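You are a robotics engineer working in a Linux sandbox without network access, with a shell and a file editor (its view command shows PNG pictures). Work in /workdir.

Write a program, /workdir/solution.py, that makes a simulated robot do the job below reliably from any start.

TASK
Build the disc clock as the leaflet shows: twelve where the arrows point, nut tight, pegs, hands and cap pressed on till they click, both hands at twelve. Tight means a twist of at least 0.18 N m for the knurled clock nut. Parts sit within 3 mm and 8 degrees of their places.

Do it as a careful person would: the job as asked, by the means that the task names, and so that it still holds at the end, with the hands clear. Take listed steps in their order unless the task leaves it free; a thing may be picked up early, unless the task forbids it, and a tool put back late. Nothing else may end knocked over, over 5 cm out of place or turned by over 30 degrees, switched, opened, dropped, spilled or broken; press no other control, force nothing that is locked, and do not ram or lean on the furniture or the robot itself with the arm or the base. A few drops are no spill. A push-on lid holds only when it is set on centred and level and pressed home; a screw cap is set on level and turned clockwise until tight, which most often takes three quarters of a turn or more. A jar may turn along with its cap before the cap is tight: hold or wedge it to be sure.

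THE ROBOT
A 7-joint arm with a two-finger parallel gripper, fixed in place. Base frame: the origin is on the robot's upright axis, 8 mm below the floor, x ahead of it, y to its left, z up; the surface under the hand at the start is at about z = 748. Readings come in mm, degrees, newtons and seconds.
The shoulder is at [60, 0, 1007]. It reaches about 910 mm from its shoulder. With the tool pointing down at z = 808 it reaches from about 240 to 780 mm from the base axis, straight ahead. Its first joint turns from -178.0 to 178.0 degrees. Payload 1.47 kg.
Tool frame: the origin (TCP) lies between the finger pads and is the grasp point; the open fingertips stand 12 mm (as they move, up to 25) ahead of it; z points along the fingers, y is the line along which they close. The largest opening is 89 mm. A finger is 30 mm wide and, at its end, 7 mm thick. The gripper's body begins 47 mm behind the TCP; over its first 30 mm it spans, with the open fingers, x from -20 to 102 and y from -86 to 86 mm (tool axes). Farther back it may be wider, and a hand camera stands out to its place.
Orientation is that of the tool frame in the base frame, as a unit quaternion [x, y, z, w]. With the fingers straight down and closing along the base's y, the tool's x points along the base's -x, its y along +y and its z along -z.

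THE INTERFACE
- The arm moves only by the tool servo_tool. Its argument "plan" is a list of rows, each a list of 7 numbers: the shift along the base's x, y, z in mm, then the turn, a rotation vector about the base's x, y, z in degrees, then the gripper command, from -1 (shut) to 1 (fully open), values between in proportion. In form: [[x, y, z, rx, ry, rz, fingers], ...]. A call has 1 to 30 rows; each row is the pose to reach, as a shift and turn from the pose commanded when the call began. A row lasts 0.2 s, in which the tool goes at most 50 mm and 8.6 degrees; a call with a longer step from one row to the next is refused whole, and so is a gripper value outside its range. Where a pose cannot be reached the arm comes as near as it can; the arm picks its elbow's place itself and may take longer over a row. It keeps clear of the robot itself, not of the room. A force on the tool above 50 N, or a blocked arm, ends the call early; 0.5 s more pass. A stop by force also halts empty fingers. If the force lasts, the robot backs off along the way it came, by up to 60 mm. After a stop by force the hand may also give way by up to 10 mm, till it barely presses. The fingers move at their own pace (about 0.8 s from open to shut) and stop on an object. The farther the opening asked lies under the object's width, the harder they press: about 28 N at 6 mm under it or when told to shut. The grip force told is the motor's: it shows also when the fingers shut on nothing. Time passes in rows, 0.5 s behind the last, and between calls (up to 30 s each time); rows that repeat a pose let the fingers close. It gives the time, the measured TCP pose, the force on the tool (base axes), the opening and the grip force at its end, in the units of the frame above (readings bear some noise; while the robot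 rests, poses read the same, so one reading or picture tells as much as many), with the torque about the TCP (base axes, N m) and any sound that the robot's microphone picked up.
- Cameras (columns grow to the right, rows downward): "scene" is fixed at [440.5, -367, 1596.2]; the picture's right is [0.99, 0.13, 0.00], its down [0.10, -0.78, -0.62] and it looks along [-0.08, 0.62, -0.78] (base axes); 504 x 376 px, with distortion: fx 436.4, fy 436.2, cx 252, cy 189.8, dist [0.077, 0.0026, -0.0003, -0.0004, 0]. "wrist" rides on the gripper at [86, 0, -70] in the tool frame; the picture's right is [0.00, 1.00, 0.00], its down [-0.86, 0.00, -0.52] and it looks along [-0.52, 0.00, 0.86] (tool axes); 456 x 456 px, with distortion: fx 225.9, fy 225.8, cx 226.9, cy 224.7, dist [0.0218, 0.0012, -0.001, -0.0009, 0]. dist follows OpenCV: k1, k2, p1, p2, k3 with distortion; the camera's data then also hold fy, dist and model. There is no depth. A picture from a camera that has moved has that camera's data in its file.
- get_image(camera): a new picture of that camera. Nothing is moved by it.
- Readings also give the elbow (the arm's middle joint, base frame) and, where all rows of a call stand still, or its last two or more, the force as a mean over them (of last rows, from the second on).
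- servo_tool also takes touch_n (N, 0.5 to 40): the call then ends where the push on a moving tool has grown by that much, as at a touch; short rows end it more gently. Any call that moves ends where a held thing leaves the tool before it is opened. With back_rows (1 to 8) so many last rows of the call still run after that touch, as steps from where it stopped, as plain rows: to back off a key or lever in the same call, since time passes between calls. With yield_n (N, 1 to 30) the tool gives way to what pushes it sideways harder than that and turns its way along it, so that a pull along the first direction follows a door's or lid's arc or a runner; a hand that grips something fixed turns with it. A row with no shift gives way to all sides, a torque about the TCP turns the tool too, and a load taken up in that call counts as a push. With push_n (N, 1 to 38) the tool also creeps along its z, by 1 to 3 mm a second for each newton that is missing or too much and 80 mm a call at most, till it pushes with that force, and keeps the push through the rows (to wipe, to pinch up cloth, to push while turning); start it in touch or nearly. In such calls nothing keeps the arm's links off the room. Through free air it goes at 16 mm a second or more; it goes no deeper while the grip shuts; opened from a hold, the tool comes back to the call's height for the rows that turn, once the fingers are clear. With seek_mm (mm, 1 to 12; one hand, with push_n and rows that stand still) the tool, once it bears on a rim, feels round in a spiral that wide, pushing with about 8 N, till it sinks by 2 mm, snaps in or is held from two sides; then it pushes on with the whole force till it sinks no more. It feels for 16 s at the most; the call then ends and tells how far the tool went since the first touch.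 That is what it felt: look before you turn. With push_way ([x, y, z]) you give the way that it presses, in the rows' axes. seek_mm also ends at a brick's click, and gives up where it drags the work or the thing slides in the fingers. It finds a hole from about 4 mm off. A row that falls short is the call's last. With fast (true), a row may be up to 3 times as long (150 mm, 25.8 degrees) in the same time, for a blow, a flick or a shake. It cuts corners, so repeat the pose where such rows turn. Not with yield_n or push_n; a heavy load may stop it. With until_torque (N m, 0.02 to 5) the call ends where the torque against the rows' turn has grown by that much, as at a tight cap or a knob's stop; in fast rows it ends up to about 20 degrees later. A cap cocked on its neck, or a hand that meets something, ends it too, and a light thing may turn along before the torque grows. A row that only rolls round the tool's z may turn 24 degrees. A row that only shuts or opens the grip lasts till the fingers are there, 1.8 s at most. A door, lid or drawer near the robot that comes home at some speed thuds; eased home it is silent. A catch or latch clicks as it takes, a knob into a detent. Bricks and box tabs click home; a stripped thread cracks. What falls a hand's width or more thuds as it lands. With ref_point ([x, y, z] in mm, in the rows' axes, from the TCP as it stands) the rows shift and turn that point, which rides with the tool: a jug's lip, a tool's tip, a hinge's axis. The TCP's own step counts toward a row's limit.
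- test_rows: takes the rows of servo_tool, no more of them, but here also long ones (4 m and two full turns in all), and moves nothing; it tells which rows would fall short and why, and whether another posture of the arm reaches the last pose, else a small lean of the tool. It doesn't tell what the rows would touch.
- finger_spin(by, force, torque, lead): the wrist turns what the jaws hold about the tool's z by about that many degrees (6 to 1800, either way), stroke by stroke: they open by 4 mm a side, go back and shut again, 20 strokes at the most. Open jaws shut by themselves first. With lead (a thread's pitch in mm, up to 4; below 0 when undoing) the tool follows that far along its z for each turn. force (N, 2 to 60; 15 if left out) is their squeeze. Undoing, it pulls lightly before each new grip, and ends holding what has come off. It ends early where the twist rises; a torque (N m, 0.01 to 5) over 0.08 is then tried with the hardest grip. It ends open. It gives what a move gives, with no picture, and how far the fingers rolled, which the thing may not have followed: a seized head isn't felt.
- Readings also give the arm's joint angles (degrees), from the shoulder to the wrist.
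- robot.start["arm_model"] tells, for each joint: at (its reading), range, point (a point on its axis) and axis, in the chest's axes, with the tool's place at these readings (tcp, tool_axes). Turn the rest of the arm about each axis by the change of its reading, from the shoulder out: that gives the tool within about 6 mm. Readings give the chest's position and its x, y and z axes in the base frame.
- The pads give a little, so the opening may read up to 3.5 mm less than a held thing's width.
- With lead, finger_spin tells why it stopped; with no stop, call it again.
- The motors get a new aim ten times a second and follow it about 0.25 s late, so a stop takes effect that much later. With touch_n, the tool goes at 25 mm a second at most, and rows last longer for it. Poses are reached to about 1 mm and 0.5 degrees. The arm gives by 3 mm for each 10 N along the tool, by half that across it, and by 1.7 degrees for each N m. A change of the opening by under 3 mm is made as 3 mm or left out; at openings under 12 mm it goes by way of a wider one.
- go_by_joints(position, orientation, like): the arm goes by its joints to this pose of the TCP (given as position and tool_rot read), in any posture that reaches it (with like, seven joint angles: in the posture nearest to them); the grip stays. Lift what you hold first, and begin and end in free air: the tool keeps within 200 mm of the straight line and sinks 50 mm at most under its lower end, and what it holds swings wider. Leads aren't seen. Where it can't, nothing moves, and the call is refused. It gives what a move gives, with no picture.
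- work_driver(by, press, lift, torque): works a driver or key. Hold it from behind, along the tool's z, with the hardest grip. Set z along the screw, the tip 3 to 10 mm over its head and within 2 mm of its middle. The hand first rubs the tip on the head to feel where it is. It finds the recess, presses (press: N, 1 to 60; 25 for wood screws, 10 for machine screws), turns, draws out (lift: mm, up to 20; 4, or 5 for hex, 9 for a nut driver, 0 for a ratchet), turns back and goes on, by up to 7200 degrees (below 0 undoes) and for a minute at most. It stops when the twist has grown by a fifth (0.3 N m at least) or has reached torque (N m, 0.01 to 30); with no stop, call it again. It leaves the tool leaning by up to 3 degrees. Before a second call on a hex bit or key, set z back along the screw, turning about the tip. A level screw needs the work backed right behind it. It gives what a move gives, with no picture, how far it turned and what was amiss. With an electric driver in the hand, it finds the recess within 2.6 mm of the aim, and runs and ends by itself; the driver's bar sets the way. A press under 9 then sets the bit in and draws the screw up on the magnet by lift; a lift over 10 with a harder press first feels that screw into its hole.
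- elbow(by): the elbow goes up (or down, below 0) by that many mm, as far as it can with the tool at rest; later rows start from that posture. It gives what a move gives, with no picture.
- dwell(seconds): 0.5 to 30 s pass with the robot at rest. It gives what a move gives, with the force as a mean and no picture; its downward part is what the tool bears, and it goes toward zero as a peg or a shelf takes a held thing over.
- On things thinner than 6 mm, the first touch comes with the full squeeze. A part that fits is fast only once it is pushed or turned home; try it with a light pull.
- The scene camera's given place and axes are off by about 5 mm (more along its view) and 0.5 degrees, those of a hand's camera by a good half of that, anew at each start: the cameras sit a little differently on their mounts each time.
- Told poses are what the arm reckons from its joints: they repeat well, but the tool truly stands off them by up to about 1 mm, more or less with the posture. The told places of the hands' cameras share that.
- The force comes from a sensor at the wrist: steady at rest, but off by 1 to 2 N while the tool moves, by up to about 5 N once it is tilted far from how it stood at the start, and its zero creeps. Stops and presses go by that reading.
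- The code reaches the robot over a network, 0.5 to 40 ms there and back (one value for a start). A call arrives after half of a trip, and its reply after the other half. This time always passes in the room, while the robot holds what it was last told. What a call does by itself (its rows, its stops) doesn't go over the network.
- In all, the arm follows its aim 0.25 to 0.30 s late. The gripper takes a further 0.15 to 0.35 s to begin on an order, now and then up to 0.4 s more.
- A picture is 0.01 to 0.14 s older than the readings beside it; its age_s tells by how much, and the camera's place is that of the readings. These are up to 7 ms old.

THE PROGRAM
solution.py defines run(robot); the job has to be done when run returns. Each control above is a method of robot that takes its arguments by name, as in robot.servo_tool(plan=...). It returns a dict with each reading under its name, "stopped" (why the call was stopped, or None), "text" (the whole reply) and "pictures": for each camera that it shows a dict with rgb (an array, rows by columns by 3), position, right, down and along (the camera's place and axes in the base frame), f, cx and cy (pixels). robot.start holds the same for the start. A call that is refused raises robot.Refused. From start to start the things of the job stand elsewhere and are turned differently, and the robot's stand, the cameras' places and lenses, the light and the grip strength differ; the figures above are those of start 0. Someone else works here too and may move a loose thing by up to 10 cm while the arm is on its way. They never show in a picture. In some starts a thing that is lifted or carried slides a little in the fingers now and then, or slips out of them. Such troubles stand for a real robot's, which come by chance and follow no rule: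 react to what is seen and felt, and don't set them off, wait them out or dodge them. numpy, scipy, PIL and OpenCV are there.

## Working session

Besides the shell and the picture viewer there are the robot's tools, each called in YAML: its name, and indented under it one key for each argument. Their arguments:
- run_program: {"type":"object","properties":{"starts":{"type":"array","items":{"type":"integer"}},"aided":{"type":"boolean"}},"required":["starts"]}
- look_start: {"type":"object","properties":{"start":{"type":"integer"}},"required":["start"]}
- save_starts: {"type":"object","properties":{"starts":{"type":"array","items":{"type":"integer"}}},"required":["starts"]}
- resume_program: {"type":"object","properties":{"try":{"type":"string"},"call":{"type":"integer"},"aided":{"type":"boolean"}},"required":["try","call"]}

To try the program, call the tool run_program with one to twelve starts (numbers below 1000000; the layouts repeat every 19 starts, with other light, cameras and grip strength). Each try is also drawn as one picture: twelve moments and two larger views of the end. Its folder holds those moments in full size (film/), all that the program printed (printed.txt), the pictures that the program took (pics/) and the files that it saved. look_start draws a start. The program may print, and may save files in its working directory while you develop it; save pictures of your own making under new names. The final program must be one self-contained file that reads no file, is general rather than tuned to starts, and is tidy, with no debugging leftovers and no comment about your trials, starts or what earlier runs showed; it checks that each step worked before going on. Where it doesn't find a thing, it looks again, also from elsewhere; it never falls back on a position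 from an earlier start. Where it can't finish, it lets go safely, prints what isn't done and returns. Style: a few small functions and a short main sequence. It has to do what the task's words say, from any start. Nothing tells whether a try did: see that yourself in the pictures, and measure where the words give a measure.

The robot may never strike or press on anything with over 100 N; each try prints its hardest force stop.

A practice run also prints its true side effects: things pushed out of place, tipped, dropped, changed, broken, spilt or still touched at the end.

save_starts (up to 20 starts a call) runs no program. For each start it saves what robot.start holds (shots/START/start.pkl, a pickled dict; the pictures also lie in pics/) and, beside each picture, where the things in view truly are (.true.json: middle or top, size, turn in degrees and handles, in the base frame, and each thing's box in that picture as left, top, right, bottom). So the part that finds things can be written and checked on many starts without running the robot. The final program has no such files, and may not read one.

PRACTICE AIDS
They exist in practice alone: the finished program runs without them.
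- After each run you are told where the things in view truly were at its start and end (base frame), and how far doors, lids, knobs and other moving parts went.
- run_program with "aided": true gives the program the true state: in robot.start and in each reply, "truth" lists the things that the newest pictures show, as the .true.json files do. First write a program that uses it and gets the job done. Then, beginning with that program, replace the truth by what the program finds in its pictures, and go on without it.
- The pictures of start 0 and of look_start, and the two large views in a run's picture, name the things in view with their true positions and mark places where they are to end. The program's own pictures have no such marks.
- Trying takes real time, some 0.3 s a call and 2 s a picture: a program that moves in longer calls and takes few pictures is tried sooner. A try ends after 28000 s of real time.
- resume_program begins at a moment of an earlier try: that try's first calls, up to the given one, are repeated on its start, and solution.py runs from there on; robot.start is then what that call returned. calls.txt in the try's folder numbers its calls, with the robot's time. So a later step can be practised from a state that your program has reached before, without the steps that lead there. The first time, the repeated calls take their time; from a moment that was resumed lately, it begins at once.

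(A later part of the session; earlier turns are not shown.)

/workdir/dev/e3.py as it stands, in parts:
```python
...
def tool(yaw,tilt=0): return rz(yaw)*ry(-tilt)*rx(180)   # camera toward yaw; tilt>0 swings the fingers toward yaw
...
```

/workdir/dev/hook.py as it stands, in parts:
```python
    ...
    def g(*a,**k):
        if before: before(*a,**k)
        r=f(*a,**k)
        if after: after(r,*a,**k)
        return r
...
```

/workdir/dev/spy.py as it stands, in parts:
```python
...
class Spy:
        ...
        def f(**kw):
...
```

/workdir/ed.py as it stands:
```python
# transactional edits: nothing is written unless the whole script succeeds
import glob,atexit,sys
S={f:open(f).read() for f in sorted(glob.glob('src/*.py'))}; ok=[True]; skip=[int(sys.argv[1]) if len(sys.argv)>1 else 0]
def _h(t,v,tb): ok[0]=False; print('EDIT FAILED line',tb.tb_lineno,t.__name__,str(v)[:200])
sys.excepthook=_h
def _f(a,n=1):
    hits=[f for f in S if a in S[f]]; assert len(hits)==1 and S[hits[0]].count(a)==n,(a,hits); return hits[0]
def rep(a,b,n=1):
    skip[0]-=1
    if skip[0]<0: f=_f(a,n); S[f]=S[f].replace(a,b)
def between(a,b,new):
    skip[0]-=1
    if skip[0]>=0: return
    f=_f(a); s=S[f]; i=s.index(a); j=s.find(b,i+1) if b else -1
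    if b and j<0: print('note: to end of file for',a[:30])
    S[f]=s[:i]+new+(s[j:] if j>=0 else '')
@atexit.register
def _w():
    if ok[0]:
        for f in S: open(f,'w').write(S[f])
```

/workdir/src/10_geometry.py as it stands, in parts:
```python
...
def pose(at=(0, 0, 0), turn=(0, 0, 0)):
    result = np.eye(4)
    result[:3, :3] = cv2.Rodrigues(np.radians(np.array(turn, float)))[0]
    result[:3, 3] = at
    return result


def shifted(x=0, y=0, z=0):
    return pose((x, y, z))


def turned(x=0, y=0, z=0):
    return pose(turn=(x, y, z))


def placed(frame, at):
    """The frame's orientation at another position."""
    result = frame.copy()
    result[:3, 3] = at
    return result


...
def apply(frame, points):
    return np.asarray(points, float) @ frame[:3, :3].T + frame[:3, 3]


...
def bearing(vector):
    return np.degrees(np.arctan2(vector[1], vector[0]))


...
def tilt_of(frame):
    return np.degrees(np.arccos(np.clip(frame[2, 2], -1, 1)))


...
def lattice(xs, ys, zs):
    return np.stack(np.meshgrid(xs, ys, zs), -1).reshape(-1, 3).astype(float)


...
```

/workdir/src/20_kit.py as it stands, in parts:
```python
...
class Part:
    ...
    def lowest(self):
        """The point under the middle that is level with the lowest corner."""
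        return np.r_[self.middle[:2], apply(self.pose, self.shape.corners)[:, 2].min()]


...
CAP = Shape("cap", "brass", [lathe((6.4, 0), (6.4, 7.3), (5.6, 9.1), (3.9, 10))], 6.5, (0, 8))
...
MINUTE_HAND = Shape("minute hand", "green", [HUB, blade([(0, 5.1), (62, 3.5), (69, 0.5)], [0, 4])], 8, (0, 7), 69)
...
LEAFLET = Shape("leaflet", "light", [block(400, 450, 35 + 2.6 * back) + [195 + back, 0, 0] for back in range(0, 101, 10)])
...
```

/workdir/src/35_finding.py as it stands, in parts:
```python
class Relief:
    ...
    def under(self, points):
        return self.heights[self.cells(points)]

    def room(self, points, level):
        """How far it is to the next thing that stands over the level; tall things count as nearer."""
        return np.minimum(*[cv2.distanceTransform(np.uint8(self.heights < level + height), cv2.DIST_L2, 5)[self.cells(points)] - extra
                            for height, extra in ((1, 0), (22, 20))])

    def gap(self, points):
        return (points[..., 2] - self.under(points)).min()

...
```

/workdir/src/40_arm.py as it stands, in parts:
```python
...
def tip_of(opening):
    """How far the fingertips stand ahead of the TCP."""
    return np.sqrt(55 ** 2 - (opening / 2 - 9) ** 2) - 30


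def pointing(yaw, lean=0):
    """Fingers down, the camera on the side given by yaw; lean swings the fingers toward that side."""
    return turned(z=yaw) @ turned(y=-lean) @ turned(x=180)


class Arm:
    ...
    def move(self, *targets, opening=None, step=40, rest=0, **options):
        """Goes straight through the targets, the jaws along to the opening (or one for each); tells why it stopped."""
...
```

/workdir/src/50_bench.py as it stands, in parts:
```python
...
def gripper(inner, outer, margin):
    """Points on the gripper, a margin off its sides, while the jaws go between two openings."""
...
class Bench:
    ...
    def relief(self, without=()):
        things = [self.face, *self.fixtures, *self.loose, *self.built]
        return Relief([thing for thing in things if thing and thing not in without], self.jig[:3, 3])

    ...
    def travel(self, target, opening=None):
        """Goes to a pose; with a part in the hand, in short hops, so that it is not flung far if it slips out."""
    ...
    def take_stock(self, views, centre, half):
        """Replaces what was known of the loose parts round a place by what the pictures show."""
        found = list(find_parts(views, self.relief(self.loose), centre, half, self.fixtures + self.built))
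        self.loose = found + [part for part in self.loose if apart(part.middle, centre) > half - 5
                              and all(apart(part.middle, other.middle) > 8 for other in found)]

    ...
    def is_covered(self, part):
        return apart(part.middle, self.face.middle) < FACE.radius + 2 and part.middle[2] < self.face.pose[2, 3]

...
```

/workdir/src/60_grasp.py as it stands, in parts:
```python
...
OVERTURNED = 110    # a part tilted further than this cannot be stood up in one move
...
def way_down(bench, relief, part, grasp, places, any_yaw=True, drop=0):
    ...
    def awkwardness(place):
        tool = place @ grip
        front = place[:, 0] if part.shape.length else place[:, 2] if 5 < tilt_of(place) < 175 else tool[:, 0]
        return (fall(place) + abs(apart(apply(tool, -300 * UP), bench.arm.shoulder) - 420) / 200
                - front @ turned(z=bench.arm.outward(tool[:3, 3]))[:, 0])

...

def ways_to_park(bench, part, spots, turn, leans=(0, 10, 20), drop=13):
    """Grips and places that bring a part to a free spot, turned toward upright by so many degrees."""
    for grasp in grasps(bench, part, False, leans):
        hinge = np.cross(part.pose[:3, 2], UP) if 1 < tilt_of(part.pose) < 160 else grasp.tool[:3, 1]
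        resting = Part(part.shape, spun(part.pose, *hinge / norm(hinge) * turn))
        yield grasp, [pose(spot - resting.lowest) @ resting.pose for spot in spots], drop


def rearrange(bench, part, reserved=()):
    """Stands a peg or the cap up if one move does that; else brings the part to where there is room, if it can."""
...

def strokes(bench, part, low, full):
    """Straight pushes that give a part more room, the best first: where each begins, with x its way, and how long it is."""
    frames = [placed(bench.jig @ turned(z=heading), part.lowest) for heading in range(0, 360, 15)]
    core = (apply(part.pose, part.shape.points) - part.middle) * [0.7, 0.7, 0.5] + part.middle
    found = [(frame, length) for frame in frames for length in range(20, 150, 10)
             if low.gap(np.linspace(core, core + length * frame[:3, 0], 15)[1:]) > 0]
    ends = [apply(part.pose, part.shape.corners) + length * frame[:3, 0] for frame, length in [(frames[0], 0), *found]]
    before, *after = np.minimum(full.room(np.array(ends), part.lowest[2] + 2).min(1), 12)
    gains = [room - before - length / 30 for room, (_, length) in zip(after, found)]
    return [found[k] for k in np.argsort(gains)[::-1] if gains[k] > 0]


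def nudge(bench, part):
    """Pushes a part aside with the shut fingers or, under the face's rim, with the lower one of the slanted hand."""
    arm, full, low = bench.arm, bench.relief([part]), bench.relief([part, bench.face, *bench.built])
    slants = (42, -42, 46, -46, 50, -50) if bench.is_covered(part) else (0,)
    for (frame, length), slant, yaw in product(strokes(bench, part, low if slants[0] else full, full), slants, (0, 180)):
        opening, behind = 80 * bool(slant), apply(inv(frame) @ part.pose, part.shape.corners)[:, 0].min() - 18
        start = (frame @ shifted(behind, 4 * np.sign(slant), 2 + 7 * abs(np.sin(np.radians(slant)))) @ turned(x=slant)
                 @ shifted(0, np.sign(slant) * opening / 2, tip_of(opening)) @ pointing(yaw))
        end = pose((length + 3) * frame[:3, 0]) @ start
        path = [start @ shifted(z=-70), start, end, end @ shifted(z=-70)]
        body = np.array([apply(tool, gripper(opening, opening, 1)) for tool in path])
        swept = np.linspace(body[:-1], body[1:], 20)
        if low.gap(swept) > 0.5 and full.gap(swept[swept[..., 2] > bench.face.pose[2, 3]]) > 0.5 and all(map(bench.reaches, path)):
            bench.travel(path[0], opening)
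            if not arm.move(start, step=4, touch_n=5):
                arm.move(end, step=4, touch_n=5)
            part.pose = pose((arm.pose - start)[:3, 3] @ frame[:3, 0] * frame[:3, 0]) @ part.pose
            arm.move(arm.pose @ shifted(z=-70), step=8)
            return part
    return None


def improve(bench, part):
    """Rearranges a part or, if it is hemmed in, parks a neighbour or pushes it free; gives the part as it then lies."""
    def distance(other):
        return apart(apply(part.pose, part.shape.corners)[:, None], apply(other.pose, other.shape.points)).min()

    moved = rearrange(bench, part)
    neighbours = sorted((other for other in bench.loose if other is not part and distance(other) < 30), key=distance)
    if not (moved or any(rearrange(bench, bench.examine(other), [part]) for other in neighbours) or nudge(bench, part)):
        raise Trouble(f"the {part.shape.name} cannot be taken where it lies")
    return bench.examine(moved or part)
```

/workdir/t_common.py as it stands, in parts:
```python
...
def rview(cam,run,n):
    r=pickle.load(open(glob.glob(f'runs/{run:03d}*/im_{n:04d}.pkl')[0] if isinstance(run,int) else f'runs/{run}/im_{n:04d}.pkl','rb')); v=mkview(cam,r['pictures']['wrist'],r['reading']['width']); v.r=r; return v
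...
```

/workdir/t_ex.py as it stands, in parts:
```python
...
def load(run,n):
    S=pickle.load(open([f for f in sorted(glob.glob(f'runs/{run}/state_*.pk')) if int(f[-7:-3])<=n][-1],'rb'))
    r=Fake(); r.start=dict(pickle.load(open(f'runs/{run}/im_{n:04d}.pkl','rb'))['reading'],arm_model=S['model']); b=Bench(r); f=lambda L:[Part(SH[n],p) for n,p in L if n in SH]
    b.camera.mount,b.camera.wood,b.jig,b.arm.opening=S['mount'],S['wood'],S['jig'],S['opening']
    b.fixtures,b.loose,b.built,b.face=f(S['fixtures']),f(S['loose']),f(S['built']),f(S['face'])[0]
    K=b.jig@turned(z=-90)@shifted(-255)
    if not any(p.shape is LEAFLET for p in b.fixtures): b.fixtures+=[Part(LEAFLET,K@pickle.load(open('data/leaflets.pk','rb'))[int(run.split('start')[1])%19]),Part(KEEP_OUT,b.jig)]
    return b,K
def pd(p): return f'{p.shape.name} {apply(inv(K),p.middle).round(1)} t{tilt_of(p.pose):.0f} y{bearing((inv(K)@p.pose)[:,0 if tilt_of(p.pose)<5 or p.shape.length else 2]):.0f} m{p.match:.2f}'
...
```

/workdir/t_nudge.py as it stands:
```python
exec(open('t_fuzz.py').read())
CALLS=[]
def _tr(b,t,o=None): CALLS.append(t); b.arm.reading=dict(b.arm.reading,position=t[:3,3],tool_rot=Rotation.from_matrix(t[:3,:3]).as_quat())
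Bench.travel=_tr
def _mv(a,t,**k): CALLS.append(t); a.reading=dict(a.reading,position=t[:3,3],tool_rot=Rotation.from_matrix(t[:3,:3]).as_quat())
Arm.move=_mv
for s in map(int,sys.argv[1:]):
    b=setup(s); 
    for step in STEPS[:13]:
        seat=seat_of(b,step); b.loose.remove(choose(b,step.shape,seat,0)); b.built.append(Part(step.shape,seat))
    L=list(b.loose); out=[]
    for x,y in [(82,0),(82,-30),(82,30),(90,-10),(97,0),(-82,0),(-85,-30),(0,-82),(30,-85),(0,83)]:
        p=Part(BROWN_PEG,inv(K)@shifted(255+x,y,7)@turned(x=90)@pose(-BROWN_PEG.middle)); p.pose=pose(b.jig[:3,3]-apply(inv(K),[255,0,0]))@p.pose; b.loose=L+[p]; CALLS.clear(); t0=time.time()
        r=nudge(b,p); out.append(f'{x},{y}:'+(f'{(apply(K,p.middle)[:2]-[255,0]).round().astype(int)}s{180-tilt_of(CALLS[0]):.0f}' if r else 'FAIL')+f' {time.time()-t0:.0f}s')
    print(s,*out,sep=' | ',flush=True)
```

```bash
cd /workdir && cat > /tmp/e1.py <<'E'
from ed import *
between('def strokes(bench, part, low, full):','def improve(','''def strokes(bench, part, low, full):
    """Straight pushes that give a part more room, the best first: where each begins, with x its way, and its length."""
    frames = [placed(bench.jig @ turned(z=heading), part.lowest) for heading in range(0, 360, 15)]
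    lengths, corners = np.arange(0, 150, 10), apply(part.pose, part.shape.corners)
    shifts = np.array([np.outer(lengths, frame[:3, 0]) for frame in frames])[:, :, None]
    core = (corners - part.middle) * [0.7, 0.7, 0.5] + part.middle + shifts
    blocked = (low.under(core) > core[..., 2]).any(2) & (lengths > 0)
    rooms = np.minimum(full.room(corners + shifts, part.lowest[2] + 2).min(2), 12)
    gains = np.where(blocked.cumsum(1), 0, rooms - rooms[0, 0] - lengths / 30)
    return [(frames[k], lengths[gains[k].argmax()]) for k in np.argsort(-gains.max(1)) if gains[k].max() > 0]


def behind(part, frame, attitude, opening):
    """The tool pose that has the lower fingertip just behind the part, as seen along the frame's x."""
    finger = apply(attitude, lattice([-15, 15], np.array([-1, 1]) * 7 if not opening else
                                     -np.sign(attitude[2, 1]) * (opening / 2 + np.array([0, 7])), tip_of(opening) - np.array([0, 12])))
    side = np.sign(attitude[1, 2]) * bool(opening)
    back = apply(inv(frame) @ part.pose, part.shape.corners)[:, 0].min() - 3
    return frame @ shifted(back - finger[:, 0].max(), side * (4 - (side * finger[:, 1]).max()), 2 - finger[:, 2].min()) @ attitude


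def nudge(bench, part):
    """Pushes a part aside with the shut fingers or, under the face's rim, with the lower one of the slanted hand."""
    arm, full = bench.arm, bench.relief([part])
    low, opening, slants = full, 0, [turned()]
    if bench.is_covered(part):
        low, opening = bench.relief([part, bench.face, *bench.built]), 80
        slants = [turned(z=skew) @ turned(x=sign * slant)
                  for skew in (0, 25, -25, 45, -45) for slant in (42, 46, 50, 54) for sign in (1, -1)]
    for (frame, length), slant, yaw in product(strokes(bench, part, low, full), slants, (0, 180)):
        start = behind(part, frame, slant @ pointing(yaw), opening)
        end = pose((length + 3) * frame[:3, 0]) @ start
        path = [start @ shifted(z=-80), start, end, end @ shifted(z=-80)]
        body = np.array([apply(tool, gripper(opening, opening, 1)) for tool in path])
        sweeps = (np.linspace(body[:-1], body[1:], count) for count in (1, 20))
        if (all(min(low.gap(swept), full.gap(swept[swept[..., 2] > bench.face.pose[2, 3]])) > 0.5 for swept in sweeps)
                and all(map(bench.reaches, [shifted(z=80) @ path[0], *path]))):
            bench.travel(path[0], opening)
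            if not arm.move(start, step=4, touch_n=5):
                arm.move(end, step=4, touch_n=5)
                part.pose = pose((arm.pose - start)[:3, 3]) @ part.pose
            arm.move(arm.pose @ shifted(z=-80), step=8)
            return part
    return None


''')
rep('''        front = place[:, 0] if part.shape.length else place[:, 2] if 5 < tilt_of(place) < 175 else tool[:, 0]
''','''        if part.shape.length:
            front = place[:, 0] * np.sign(OVERTURNED - tilt_of(place))
        else:
            front = place[:, 2] if 5 < tilt_of(place) < 175 else tool[:, 0]
''')
rep('leans=(0, 10, 20), drop=13','leans=(0, 10, 20, 30, 40), drop=13')
E
PYTHONPATH=. python /tmp/e1.py; sed -i 's/(0,-82),(30,-85),(0,83)/(0,-82),(30,-85),(0,-99),(0,83)/; s/(82,-30),(82,30),(90,-10),(97,0),(-82,0),(-85,-30)/(82,30),(97,0),(-82,0)/' t_nudge.py; python t_nudge.py 1 3 6 8 10 11 15
cat > /tmp/a.py <<'E'
exec(open('t_ex.py').read())
def pick(b,p,g): print('pick',g.score,180-tilt_of(g.tool))
def set_down(b,pl): print('put',apply(inv(K),pl[:3,3]),tilt_of(pl),bearing((inv(K)@pl)[:,0])); return pl
def get(run,n,x,y):
    global K
    b,K=load(run,n); ns=[k for k in sorted(int(f[-8:-4]) for f in glob.glob(f'runs/{run}/im_*.pkl')) if k<=n][-3:]
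    b.take_stock([rview(b.camera,run,n) for n in ns],apply(K,[x,y,4]),45); p=b.loose[0]; print(pd(p)); return b,p
b,p=get('040_start91',2173,655,-109); b.loose=[p]+[q for q in b.loose if q.shape in (MINUTE_HAND,CAP)]
for k in range(2): p.pose=rearrange(b,p)
b,p=get('040_start84',555,126,190); rearrange(b,p); L=[f for f in b.fixtures if f.shape is LEAFLET][0]; print(apply(inv(L.pose),p.middle))
E
python /tmp/a.py
```

```text
1 | 82,0:[  82 -122]s42 0s | 82,30:[  82 -112]s42 1s | 97,0:[121 -89]s42 0s | -82,0:[-82 124]s46 1s | 0,-82:FAIL 1s | 30,-85:[123 -85]s46 1s | 0,-99:[ -63 -135]s50 1s | 0,83:FAIL 1s
3 | 82,0:[ 81 125]s46 0s | 82,30:[ 82 125]s46 0s | 97,0:[122 -88]s42 0s | -82,0:[-83 125]s46 1s | 0,-82:FAIL 1s | 30,-85:[123 -82]s42 1s | 0,-99:[ -63 -134]s50 1s | 0,83:FAIL 1s
6 | 82,0:[ 82 123]s42 0s | 82,30:[ 82 123]s46 0s | 97,0:[118  80]s42 0s | -82,0:[-82 123]s46 1s | 0,-82:FAIL 1s | 30,-85:[123 -85]s46 1s | 0,-99:[ -63 -136]s42 1s | 0,83:FAIL 1s
8 | 82,0:[ 83 122]s46 0s | 82,30:[ 83 122]s46 0s | 97,0:[119  79]s42 0s | -82,0:[-81 122]s42 1s | 0,-82:FAIL 1s | 30,-85:[123 -86]s46 1s | 0,-99:[ -63 -136]s50 1s | 0,83:FAIL 1s
10 | 82,0:[ 82 124]s46 0s | 82,30:[ 82 124]s46 0s | 97,0:[121 -89]s42 0s | -82,0:[-82 124]s42 1s | 0,-82:FAIL 1s | 30,-85:[123 -84]s42 1s | 0,-99:[ -64 -135]s50 1s | 0,83:FAIL 1s
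11 | 82,0:[ 82 123]s46 0s | 82,30:[ 82 123]s46 0s | 97,0:[122 -89]s42 0s | -82,0:[-82 123]s46 1s | 0,-82:FAIL 1s | 30,-85:[123 -84]s42 1s | 0,-99:[ -63 -135]s54 1s | 0,83:FAIL 1s
15 | 82,0:[ 82 123]s46 0s | 82,30:[ 82 123]s46 0s | 97,0:[121 -90]s42 0s | -82,0:[-82 123]s46 1s | 0,-82:FAIL 1s | 30,-85:[ 110 -106]s50 1s | 0,-99:[ -63 -135]s42 1s | 0,83:FAIL 1s
hour hand [ 655.6 -109.4    3.7] t175 y31 m0.77
pick 1.89689890195856 0.0
put [655.14 -29.76   7.54] 175.484454430097 -118.79893166716757
pick 1.9253116495038085 0.0
put [ 665.   -110.28    7.54] 175.484454430097 -148.79893166417958
red peg [125.6 191.6   6.8] t180 y151 m0.92
[-10.7  204.61   6.78]
```

```bash
cd /workdir && wc -l src/*.py && cat src/10_geometry.py src/20_kit.py src/60_grasp.py
```

```text
  101 src/10_geometry.py
   64 src/20_kit.py
  201 src/30_vision.py
   97 src/35_finding.py
  159 src/40_arm.py
  236 src/50_bench.py
  231 src/60_grasp.py
  313 src/70_steps.py
 1402 total
"""Builds the disc clock: face, centre disc, nut, red pegs, brown pegs, hour hand, minute hand, cap.

Lengths are in mm and angles in degrees. A pose is a 4 x 4 matrix. A part's frame has its origin at
the foot of its axis, z up that axis and, for the face and the hands, x toward twelve.
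"""
from contextlib import suppress
from dataclasses import dataclass
from functools import lru_cache
from itertools import chain, combinations, product

import cv2
import numpy as np
from numpy.linalg import inv, norm
from scipy import ndimage
from scipy.spatial.transform import Rotation

UP = np.array([0.0, 0.0, 1.0])


class Trouble(Exception):
    """A step did not work out."""


# ---------------------------------------------------------------- geometry

def pose(at=(0, 0, 0), turn=(0, 0, 0)):
    result = np.eye(4)
    result[:3, :3] = cv2.Rodrigues(np.radians(np.array(turn, float)))[0]
    result[:3, 3] = at
    return result


def shifted(x=0, y=0, z=0):
    return pose((x, y, z))


def turned(x=0, y=0, z=0):
    return pose(turn=(x, y, z))


def placed(frame, at):
    """The frame's orientation at another position."""
    result = frame.copy()
    result[:3, 3] = at
    return result


def spun(frame, *turn):
    """The frame turned where it stands, by a rotation vector in base axes."""
    return placed(turned(*turn) @ frame, frame[:3, 3])


def apply(frame, points):
    return np.asarray(points, float) @ frame[:3, :3].T + frame[:3, 3]


def step_between(start, end):
    """Shift and rotation vector, in base axes, that lead from one pose to another."""
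    turn = Rotation.from_matrix(end[:3, :3] @ start[:3, :3].T).as_rotvec(degrees=True)
    return np.r_[end[:3, 3] - start[:3, 3], turn]


def bearing(vector):
    return np.degrees(np.arctan2(vector[1], vector[0]))


def apart(first, second):
    """The level distance between points."""
    return norm(first[..., :2] - second[..., :2], axis=-1)


def tilt_of(frame):
    return np.degrees(np.arccos(np.clip(frame[2, 2], -1, 1)))


def wrapped(angle):
    return (angle + 180) % 360 - 180


def lattice(xs, ys, zs):
    return np.stack(np.meshgrid(xs, ys, zs), -1).reshape(-1, 3).astype(float)


def circle(radius, z, count=24):
    angles = np.linspace(0, 2 * np.pi, count, endpoint=False)
    return np.c_[radius * np.cos(angles), radius * np.sin(angles), np.full(count, z)]


def lathe(*rings):
    return np.vstack([circle(radius, z) for radius, z in rings])


def block(length, width, height):
    return lattice([-length / 2, length / 2], [-width / 2, width / 2], [0, height])


def blade(stations, heights):
    """A shape that is mirrored about y = 0, from (x, half width) pairs."""
    return np.vstack([lattice(x, [-half, half], heights) for x, half in stations])


# ---------------------------------------------------------------- the kit

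@dataclass(eq=False)
class Shape:
    name: str
    colour: str
    pieces: list            # convex pieces, each given by its corners
    radius: float = 0       # of the round side that the fingers hold
    band: tuple = (0, 0)    # from where to where that side reaches along the axis
    length: float = 0       # of a hand, from its axis to its point

    def __post_init__(self):
        self.corners = np.vstack(self.pieces)
        self.height = self.corners[:, 2].max()
        self.middle = np.mean(self.band) * UP
        self.points = np.vstack(np.linspace(self.corners, self.middle, 6, endpoint=False))


@dataclass(eq=False)
class Part:
    shape: Shape
    pose: np.ndarray
    match: float = 1        # how well it agrees with the pictures

    @property
    def middle(self):
        return apply(self.pose, self.shape.middle)

    @property
    def lowest(self):
        """The point under the middle that is level with the lowest corner."""
        return np.r_[self.middle[:2], apply(self.pose, self.shape.corners)[:, 2].min()]


STEM, HUB = lathe((3.5, 0), (4, 0.7), (4, 6)), lathe((8, 0), (8, 6.3), (7.2, 7))
RED_PEG = Shape("red peg", "red", [STEM, lathe((10, 6), (10, 16.5), (8.6, 18))], 10, (6, 17))
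BROWN_PEG = Shape("brown peg", "brown", [STEM, lathe((7, 6), (7, 16.5), (5.6, 18))], 7, (6, 17))
DISC = Shape("centre disc", "brown", [lathe((25.2, 0), (25.2, 5), (24.2, 6))], 25, (0, 6))
NUT = Shape("nut", "brass", [lathe((13, 0), (13, 7.5), (12.4, 8))], 13, (0, 8))
CAP = Shape("cap", "brass", [lathe((6.4, 0), (6.4, 7.3), (5.6, 9.1), (3.9, 10))], 6.5, (0, 8))
HOUR_HAND = Shape("hour hand", "blue", [HUB, blade([(0, 6.3), (39, 4.1), (47, 0.3)], [0, 4])], 8, (0, 7), 47)
MINUTE_HAND = Shape("minute hand", "green", [HUB, blade([(0, 5.1), (62, 3.5), (69, 0.5)], [0, 4])], 8, (0, 7), 69)
SMALL_PARTS = {DISC: 1, NUT: 1, RED_PEG: 4, BROWN_PEG: 8, HOUR_HAND: 1, MINUTE_HAND: 1, CAP: 1}

FACE = Shape("face", "wood", [np.vstack([circle(100, 0, 90), circle(100, 15, 90)])], 100, (0, 15))
DIAL = Shape("dial", "dark", [circle(4.7, 0) + hole for hole in circle(83, FACE.height, 12)])
HOLE = Shape("hole", "dark", [circle(4.7, 0)])
RAILS = Shape("face's rest", "wood", [block(124, 108, 25)])
JIG = Shape("jig", "wood", [block(150, 150, 30)])
MOVEMENT = Shape("movement", "brass", [block(55, 55, 38), lathe((4, 38), (4, 60)), lathe((2, 60), (2, 81))], 22)
ARROWS = Shape("arrows", "light", [blade(outline, 38) + [0, side, 0] for side in (-17.2, 17.2) for outline in
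                                   ([(-16.5, 2.8), (9, 2.8)], [(6.5, 7.8), (22.5, 0)])])
PEG_BOARD = Shape("peg board", "wood", [block(146, 196, 12)])
TRAY = Shape("tray", "wood", [block(115, 195, 6)])
POSTS = Shape("tray's posts", "wood", [block(6, 8, 14) + place for place in lattice([-4, -30.5], [-26, -72], 0)]
              + [circle(radius, 14) + [x, y, 0] for x, y, radius in ((27, 65, 14), (-36, 65, 9), (-36, 18, 5.8))])
LEAFLET = Shape("leaflet", "light", [block(400, 450, 35 + 2.6 * back) + [195 + back, 0, 0] for back in range(0, 101, 10)])
KEEP_OUT = Shape("what lies beyond the table's edge and beside the kit", "light", [block(600, 1600, 2) - [530, 0, 0]]
                 + [block(600, 300, height) - [0, 150 + beside, 0] for beside, height in ((485, 55), (545, 200))])
FREE_SIDE = 130     # from twelve, anticlockwise: where the hand has room to lie level
WORK_ROOM = Shape("room for the face and the level hand", "light",
                  [circle(126, 5), apply(turned(z=FREE_SIDE) @ shifted(200), block(220, 100, 5))])


# ---------------------------------------------------------------- taking and setting down

HOVER = 32
UPRIGHT = 8         # a part tilted less than this is taken to stand
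OVERTURNED = 110    # a part tilted further than this cannot be stood up in one move


@dataclass
class Grasp:
    tool: np.ndarray
    width: int
    opening: int
    score: float


def best_grasp(part, relief, yaw, lean, exact):
    """The best grip with the tool turned that way. An exact one leaves the part's foot free."""
    shape, tool = part.shape, placed(pointing(yaw, lean), part.middle)
    across = apply(inv(tool) @ part.pose, shape.corners)[:, 1]
    width = round(np.ptp(across))
    tip, span = tip_of(width), 0 if exact else shape.length
    tool = tool @ shifted(0, (across.max() + across.min()) / 2, -tip)
    sides, rises = np.arange(-15 - span, 15.1 + span, 1.5), np.arange(-7, 14, 0.5)
    shifts = apply(turned(z=yaw), lattice(sides, 0, rises)).reshape(len(sides), -1, 3)
    axis, length = (apply(inv(tool), apply(part.pose, line) - shifts[:, :, None]) for line in
                    (np.outer(np.linspace(*shape.band, 12), UP), np.linspace([0, 0, 2], [span, 0, 2], 20)))
    hold, on_blade = (np.clip(np.minimum(15 - abs(line[..., 0]), tip - line[..., 2]) / 4, 0, 1).mean(2) for line in (axis, length))
    if span:
        hold = np.maximum(hold * (abs(part.pose[2, 2]) > 0.9), 3 * on_blade)
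    if exact:
        pads = apply(inv(part.pose), apply(tool, lattice([-15, 15], 0, tip)) + shifts[:, :, None])
        hold *= pads[..., 2].min(2) > max(shape.band[0] + 0.9, 2.2 * norm(part.pose[:2, 2]))
    elif tilt_of(part.pose) > OVERTURNED and not span:
        hold *= sides[:, None] > 8
    options = []
    for slack, margin, merit in ((12, 4, 0.45), (8, 2.5, 0.3), (5, 1.2, 0)):
        body = apply(tool, gripper(width if exact else width // 3, width + slack, margin))
        gaps = np.array([[relief.gap(body + shift)] for shift in shifts[:, 0]]) + rises - rises[0]
        scores = np.where((gaps > 0.2 + 0.7 * exact) & (hold > 0.3), hold + merit - abs(sides[:, None]) / 150 - abs(lean) / 60, -np.inf)
        options.append(Grasp(pose(shifts.reshape(-1, 3)[scores.argmax()]) @ tool, width, width + slack, scores.max()))
    return max(options, key=lambda grasp: grasp.score)


def grasps(bench, part, exact, leans):
    """The free grips on a part that the arm reaches, the best first."""
    relief, found, tilted = bench.relief([part]), [], np.sin(np.radians(tilt_of(part.pose)))
    heading = bearing(part.pose[:, 0 if part.shape.length else 2])
    any_way = not part.shape.length and not (exact and tilted > 0.02)
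    for turn, lean in product(range(0, 360, 15 if any_way else 180), {sign * lean for lean in leans for sign in (1, -1)}):
        grasp = best_grasp(part, relief, heading + turn, lean, exact)
        grasp.score -= tilted * abs(np.sin(np.radians(turn)) if part.shape in (DISC, NUT) else np.sin(np.radians(2 * turn)) / 2)
        grasp.score -= abs(wrapped(heading + turn - bench.arm.outward(part.middle))) / 2000
        found.append(grasp)
    return (grasp for grasp in sorted(found, key=lambda grasp: -grasp.score)
            if grasp.score > -np.inf and bench.reaches(shifted(z=HOVER + 8) @ grasp.tool))


def way_down(bench, relief, part, grasp, places, any_yaw=True, drop=0):
    """The first of the places, turned as suits the arm, where the gripped part can be let go, or None."""
    def fall(place):
        return max(-relief.gap(apply(place @ grip, body)), 0)

    def awkwardness(place):
        tool = place @ grip
        if part.shape.length:
            front = place[:, 0] * np.sign(OVERTURNED - tilt_of(place))
        else:
            front = place[:, 2] if 5 < tilt_of(place) < 175 else tool[:, 0]
        return (fall(place) + abs(apart(apply(tool, -300 * UP), bench.arm.shoulder) - 420) / 200
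                - front @ turned(z=bench.arm.outward(tool[:3, 3]))[:, 0])

    grip, body = inv(part.pose) @ grasp.tool, gripper(grasp.width, grasp.width + 7, 1.5)
    for place in places:
        options = [spun(place, 0, 0, yaw) for yaw in range(0, 360 if any_yaw else 1, 10)]
        for option in sorted((option for option in options if fall(option) <= drop), key=awkwardness):
            option = shifted(z=fall(option)) @ option
            if all(bench.reaches(shifted(z=lift) @ option @ grip) for lift in (0, 60)):
                return option
    return None


def pick(bench, part, grasp):
    arm = bench.arm
    bench.travel(shifted(z=HOVER) @ grasp.tool, grasp.opening)
    if arm.move(grasp.tool, step=4, rest=1, touch_n=5) and arm.pose[2, 3] > grasp.tool[2, 3] + 2:
        raise Trouble(f"the fingers met something beside the {part.shape.name}")
    if arm.grip(0) < 2:
        arm.grip(grasp.opening)
        raise Trouble(f"the fingers missed the {part.shape.name}")
    held = inv(arm.pose) @ part.pose
    held[1, 3] = (inv(grasp.tool) @ part.pose)[1, 3]
    bench.held, arm.clicked = Part(part.shape, held), False
    bench.loose.remove(part)


def let_go(bench):
    """Opens the fingers a little; gives the part as it then stands."""
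    part = Part(bench.held.shape, bench.arm.pose @ bench.held.pose)
    bench.arm.grip(min(round(bench.arm.reading["width"]) + 8, WIDEST))
    bench.held = None
    bench.loose.append(part)
    return part


def set_down(bench, place):
    tool = place @ inv(bench.held.pose)
    bench.travel(shifted(z=12) @ tool)
    bench.arm.move(shifted(z=-3) @ tool, step=1, touch_n=3)
    bench.expect_free(None)
    part = let_go(bench)
    if abs(tool[2, 1]) > 0.3:       # the part leans on the lower finger, which would tip it back if it rose
        bench.arm.move(bench.arm.pose @ shifted(z=-25), step=3)
    return part


def free_spots(bench, part, reserved=()):
    """Places on the table with room all round, and more of it toward tall things; those near the part first."""
    relief = Relief([*reserved, bench.face, *bench.fixtures, *bench.loose], bench.jig[:3, 3])
    spots = apply(bench.jig, lattice(range(-110, 111, 10), range(-430, 250, 10), 0))
    rooms = relief.room(spots, relief.table)
    merit = (np.minimum(rooms, 50 + part.shape.length) - apart(spots, part.middle) / 50
             - np.maximum(apart(spots, bench.arm.shoulder) - 580, 0) / 3
             - 3 * Relief([Part(WORK_ROOM, bench.jig)], bench.jig[:3, 3]).under(spots))
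    chosen = []
    for k in np.argsort(-merit):
        if all(apart(spots[k], other) > 45 for other in chosen) and (not chosen or rooms[k] > 30):
            chosen.append(spots[k])
    return chosen[:8]


def places_on_face(bench):
    """Free places on the face, which is high enough for the hand to lie level beside it."""
    relief, sides = bench.relief(), sorted(range(0, 360, 15), key=lambda side: abs(wrapped(side - FREE_SIDE)))
    places = [bench.face.pose @ turned(z=side) @ shifted(radius, 0, FACE.height) for radius in (62, 48) for side in sides]
    return [place for place in places if relief.gap(apply(place, circle(12, 1))) > 0]


def ways_to_stand(bench, part, spots):
    stands = [peg.pose @ shifted(z=RED_PEG.height) for peg in bench.built[::-1] if peg.shape is RED_PEG is not part.shape]
    places = places_on_face(bench) + stands + [pose(spot) for spot in spots]
    return ((grasp, places, 0) for grasp in grasps(bench, part, True, (0, 4, 8, 15, 22, 30)))


def ways_to_park(bench, part, spots, turn, leans=(0, 10, 20, 30, 40), drop=13):
    """Grips and places that bring a part to a free spot, turned toward upright by so many degrees."""
    for grasp in grasps(bench, part, False, leans):
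        hinge = np.cross(part.pose[:3, 2], UP) if 1 < tilt_of(part.pose) < 160 else grasp.tool[:3, 1]
        resting = Part(part.shape, spun(part.pose, *hinge / norm(hinge) * turn))
        yield grasp, [pose(spot - resting.lowest) @ resting.pose for spot in spots], drop


def rearrange(bench, part, reserved=()):
    """Stands a peg or the cap up if one move does that; else brings the part to where there is room, if it can."""
    relief, tilt, spots = bench.relief([part]), tilt_of(part.pose), free_spots(bench, part, reserved)
    if reserved or tilt < 1:
        better = []
    elif part.shape.length and tilt > OVERTURNED:
        better = ways_to_park(bench, part, spots, 112, (28, 36), 25)
    elif part.shape.length or part.shape.radius > 10:
        better = ways_to_park(bench, part, spots, tilt if tilt < 20 else 40)
    elif tilt > OVERTURNED:
        better = chain(ways_to_park(bench, part, [place[:3, 3] for place in places_on_face(bench)], tilt - 90, (0, 4), 2),
                       ways_to_park(bench, part, spots, tilt - 100))
    else:
        better = ways_to_stand(bench, part, spots)
    for grasp, places, drop in chain(better, ways_to_park(bench, part, spots, 0)):
        place = way_down(bench, relief, part, grasp, places, drop=drop)
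        if place is not None:
            pick(bench, part, grasp)
            return set_down(bench, place)
    return None


def strokes(bench, part, low, full):
    """Straight pushes that give a part more room, the best first: where each begins, with x its way, and its length."""
    frames = [placed(bench.jig @ turned(z=heading), part.lowest) for heading in range(0, 360, 15)]
    lengths, corners = np.arange(0, 150, 10), apply(part.pose, part.shape.corners)
    shifts = np.array([np.outer(lengths, frame[:3, 0]) for frame in frames])[:, :, None]
    core = (corners - part.middle) * [0.7, 0.7, 0.5] + part.middle + shifts
    blocked = (low.under(core) > core[..., 2]).any(2) & (lengths > 0)
    rooms = np.minimum(full.room(corners + shifts, part.lowest[2] + 2).min(2), 12)
    gains = np.where(blocked.cumsum(1), 0, rooms - rooms[0, 0] - lengths / 30)
    return [(frames[k], lengths[gains[k].argmax()]) for k in np.argsort(-gains.max(1)) if gains[k].max() > 0]


def behind(part, frame, attitude, opening):
    """The tool pose that has the lower fingertip just behind the part, as seen along the frame's x."""
    finger = apply(attitude, lattice([-15, 15], np.array([-1, 1]) * 7 if not opening else
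                                     -np.sign(attitude[2, 1]) * (opening / 2 + np.array([0, 7])), tip_of(opening) - np.array([0, 12])))
    side = np.sign(attitude[1, 2]) * bool(opening)
    back = apply(inv(frame) @ part.pose, part.shape.corners)[:, 0].min() - 3
    return frame @ shifted(back - finger[:, 0].max(), side * (4 - (side * finger[:, 1]).max()), 2 - finger[:, 2].min()) @ attitude


def nudge(bench, part):
    """Pushes a part aside with the shut fingers or, under the face's rim, with the lower one of the slanted hand."""
    arm, full = bench.arm, bench.relief([part])
    low, opening, slants = full, 0, [turned()]
    if bench.is_covered(part):
        low, opening = bench.relief([part, bench.face, *bench.built]), 80
        slants = [turned(z=skew) @ turned(x=sign * slant)
                  for skew in (0, 25, -25, 45, -45) for slant in (42, 46, 50, 54) for sign in (1, -1)]
    for (frame, length), slant, yaw in product(strokes(bench, part, low, full), slants, (0, 180)):
        start = behind(part, frame, slant @ pointing(yaw), opening)
        end = pose((length + 3) * frame[:3, 0]) @ start
        path = [start @ shifted(z=-80), start, end, end @ shifted(z=-80)]
        body = np.array([apply(tool, gripper(opening, opening, 1)) for tool in path])
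        sweeps = (np.linspace(body[:-1], body[1:], count) for count in (1, 20))
        if (all(min(low.gap(swept), full.gap(swept[swept[..., 2] > bench.face.pose[2, 3]])) > 0.5 for swept in sweeps)
                and all(map(bench.reaches, [shifted(z=80) @ path[0], *path]))):
            bench.travel(path[0], opening)
            if not arm.move(start, step=4, touch_n=5):
                arm.move(end, step=4, touch_n=5)
                part.pose = pose((arm.pose - start)[:3, 3]) @ part.pose
            arm.move(arm.pose @ shifted(z=-80), step=8)
            return part
    return None


def improve(bench, part):
    """Rearranges a part or, if it is hemmed in, parks a neighbour or pushes it free; gives the part as it then lies."""
    def distance(other):
        return apart(apply(part.pose, part.shape.corners)[:, None], apply(other.pose, other.shape.points)).min()

    moved = rearrange(bench, part)
    neighbours = sorted((other for other in bench.loose if other is not part and distance(other) < 30), key=distance)
    if not (moved or any(rearrange(bench, bench.examine(other), [part]) for other in neighbours) or nudge(bench, part)):
        raise Trouble(f"the {part.shape.name} cannot be taken where it lies")
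    return bench.examine(moved or part)
```

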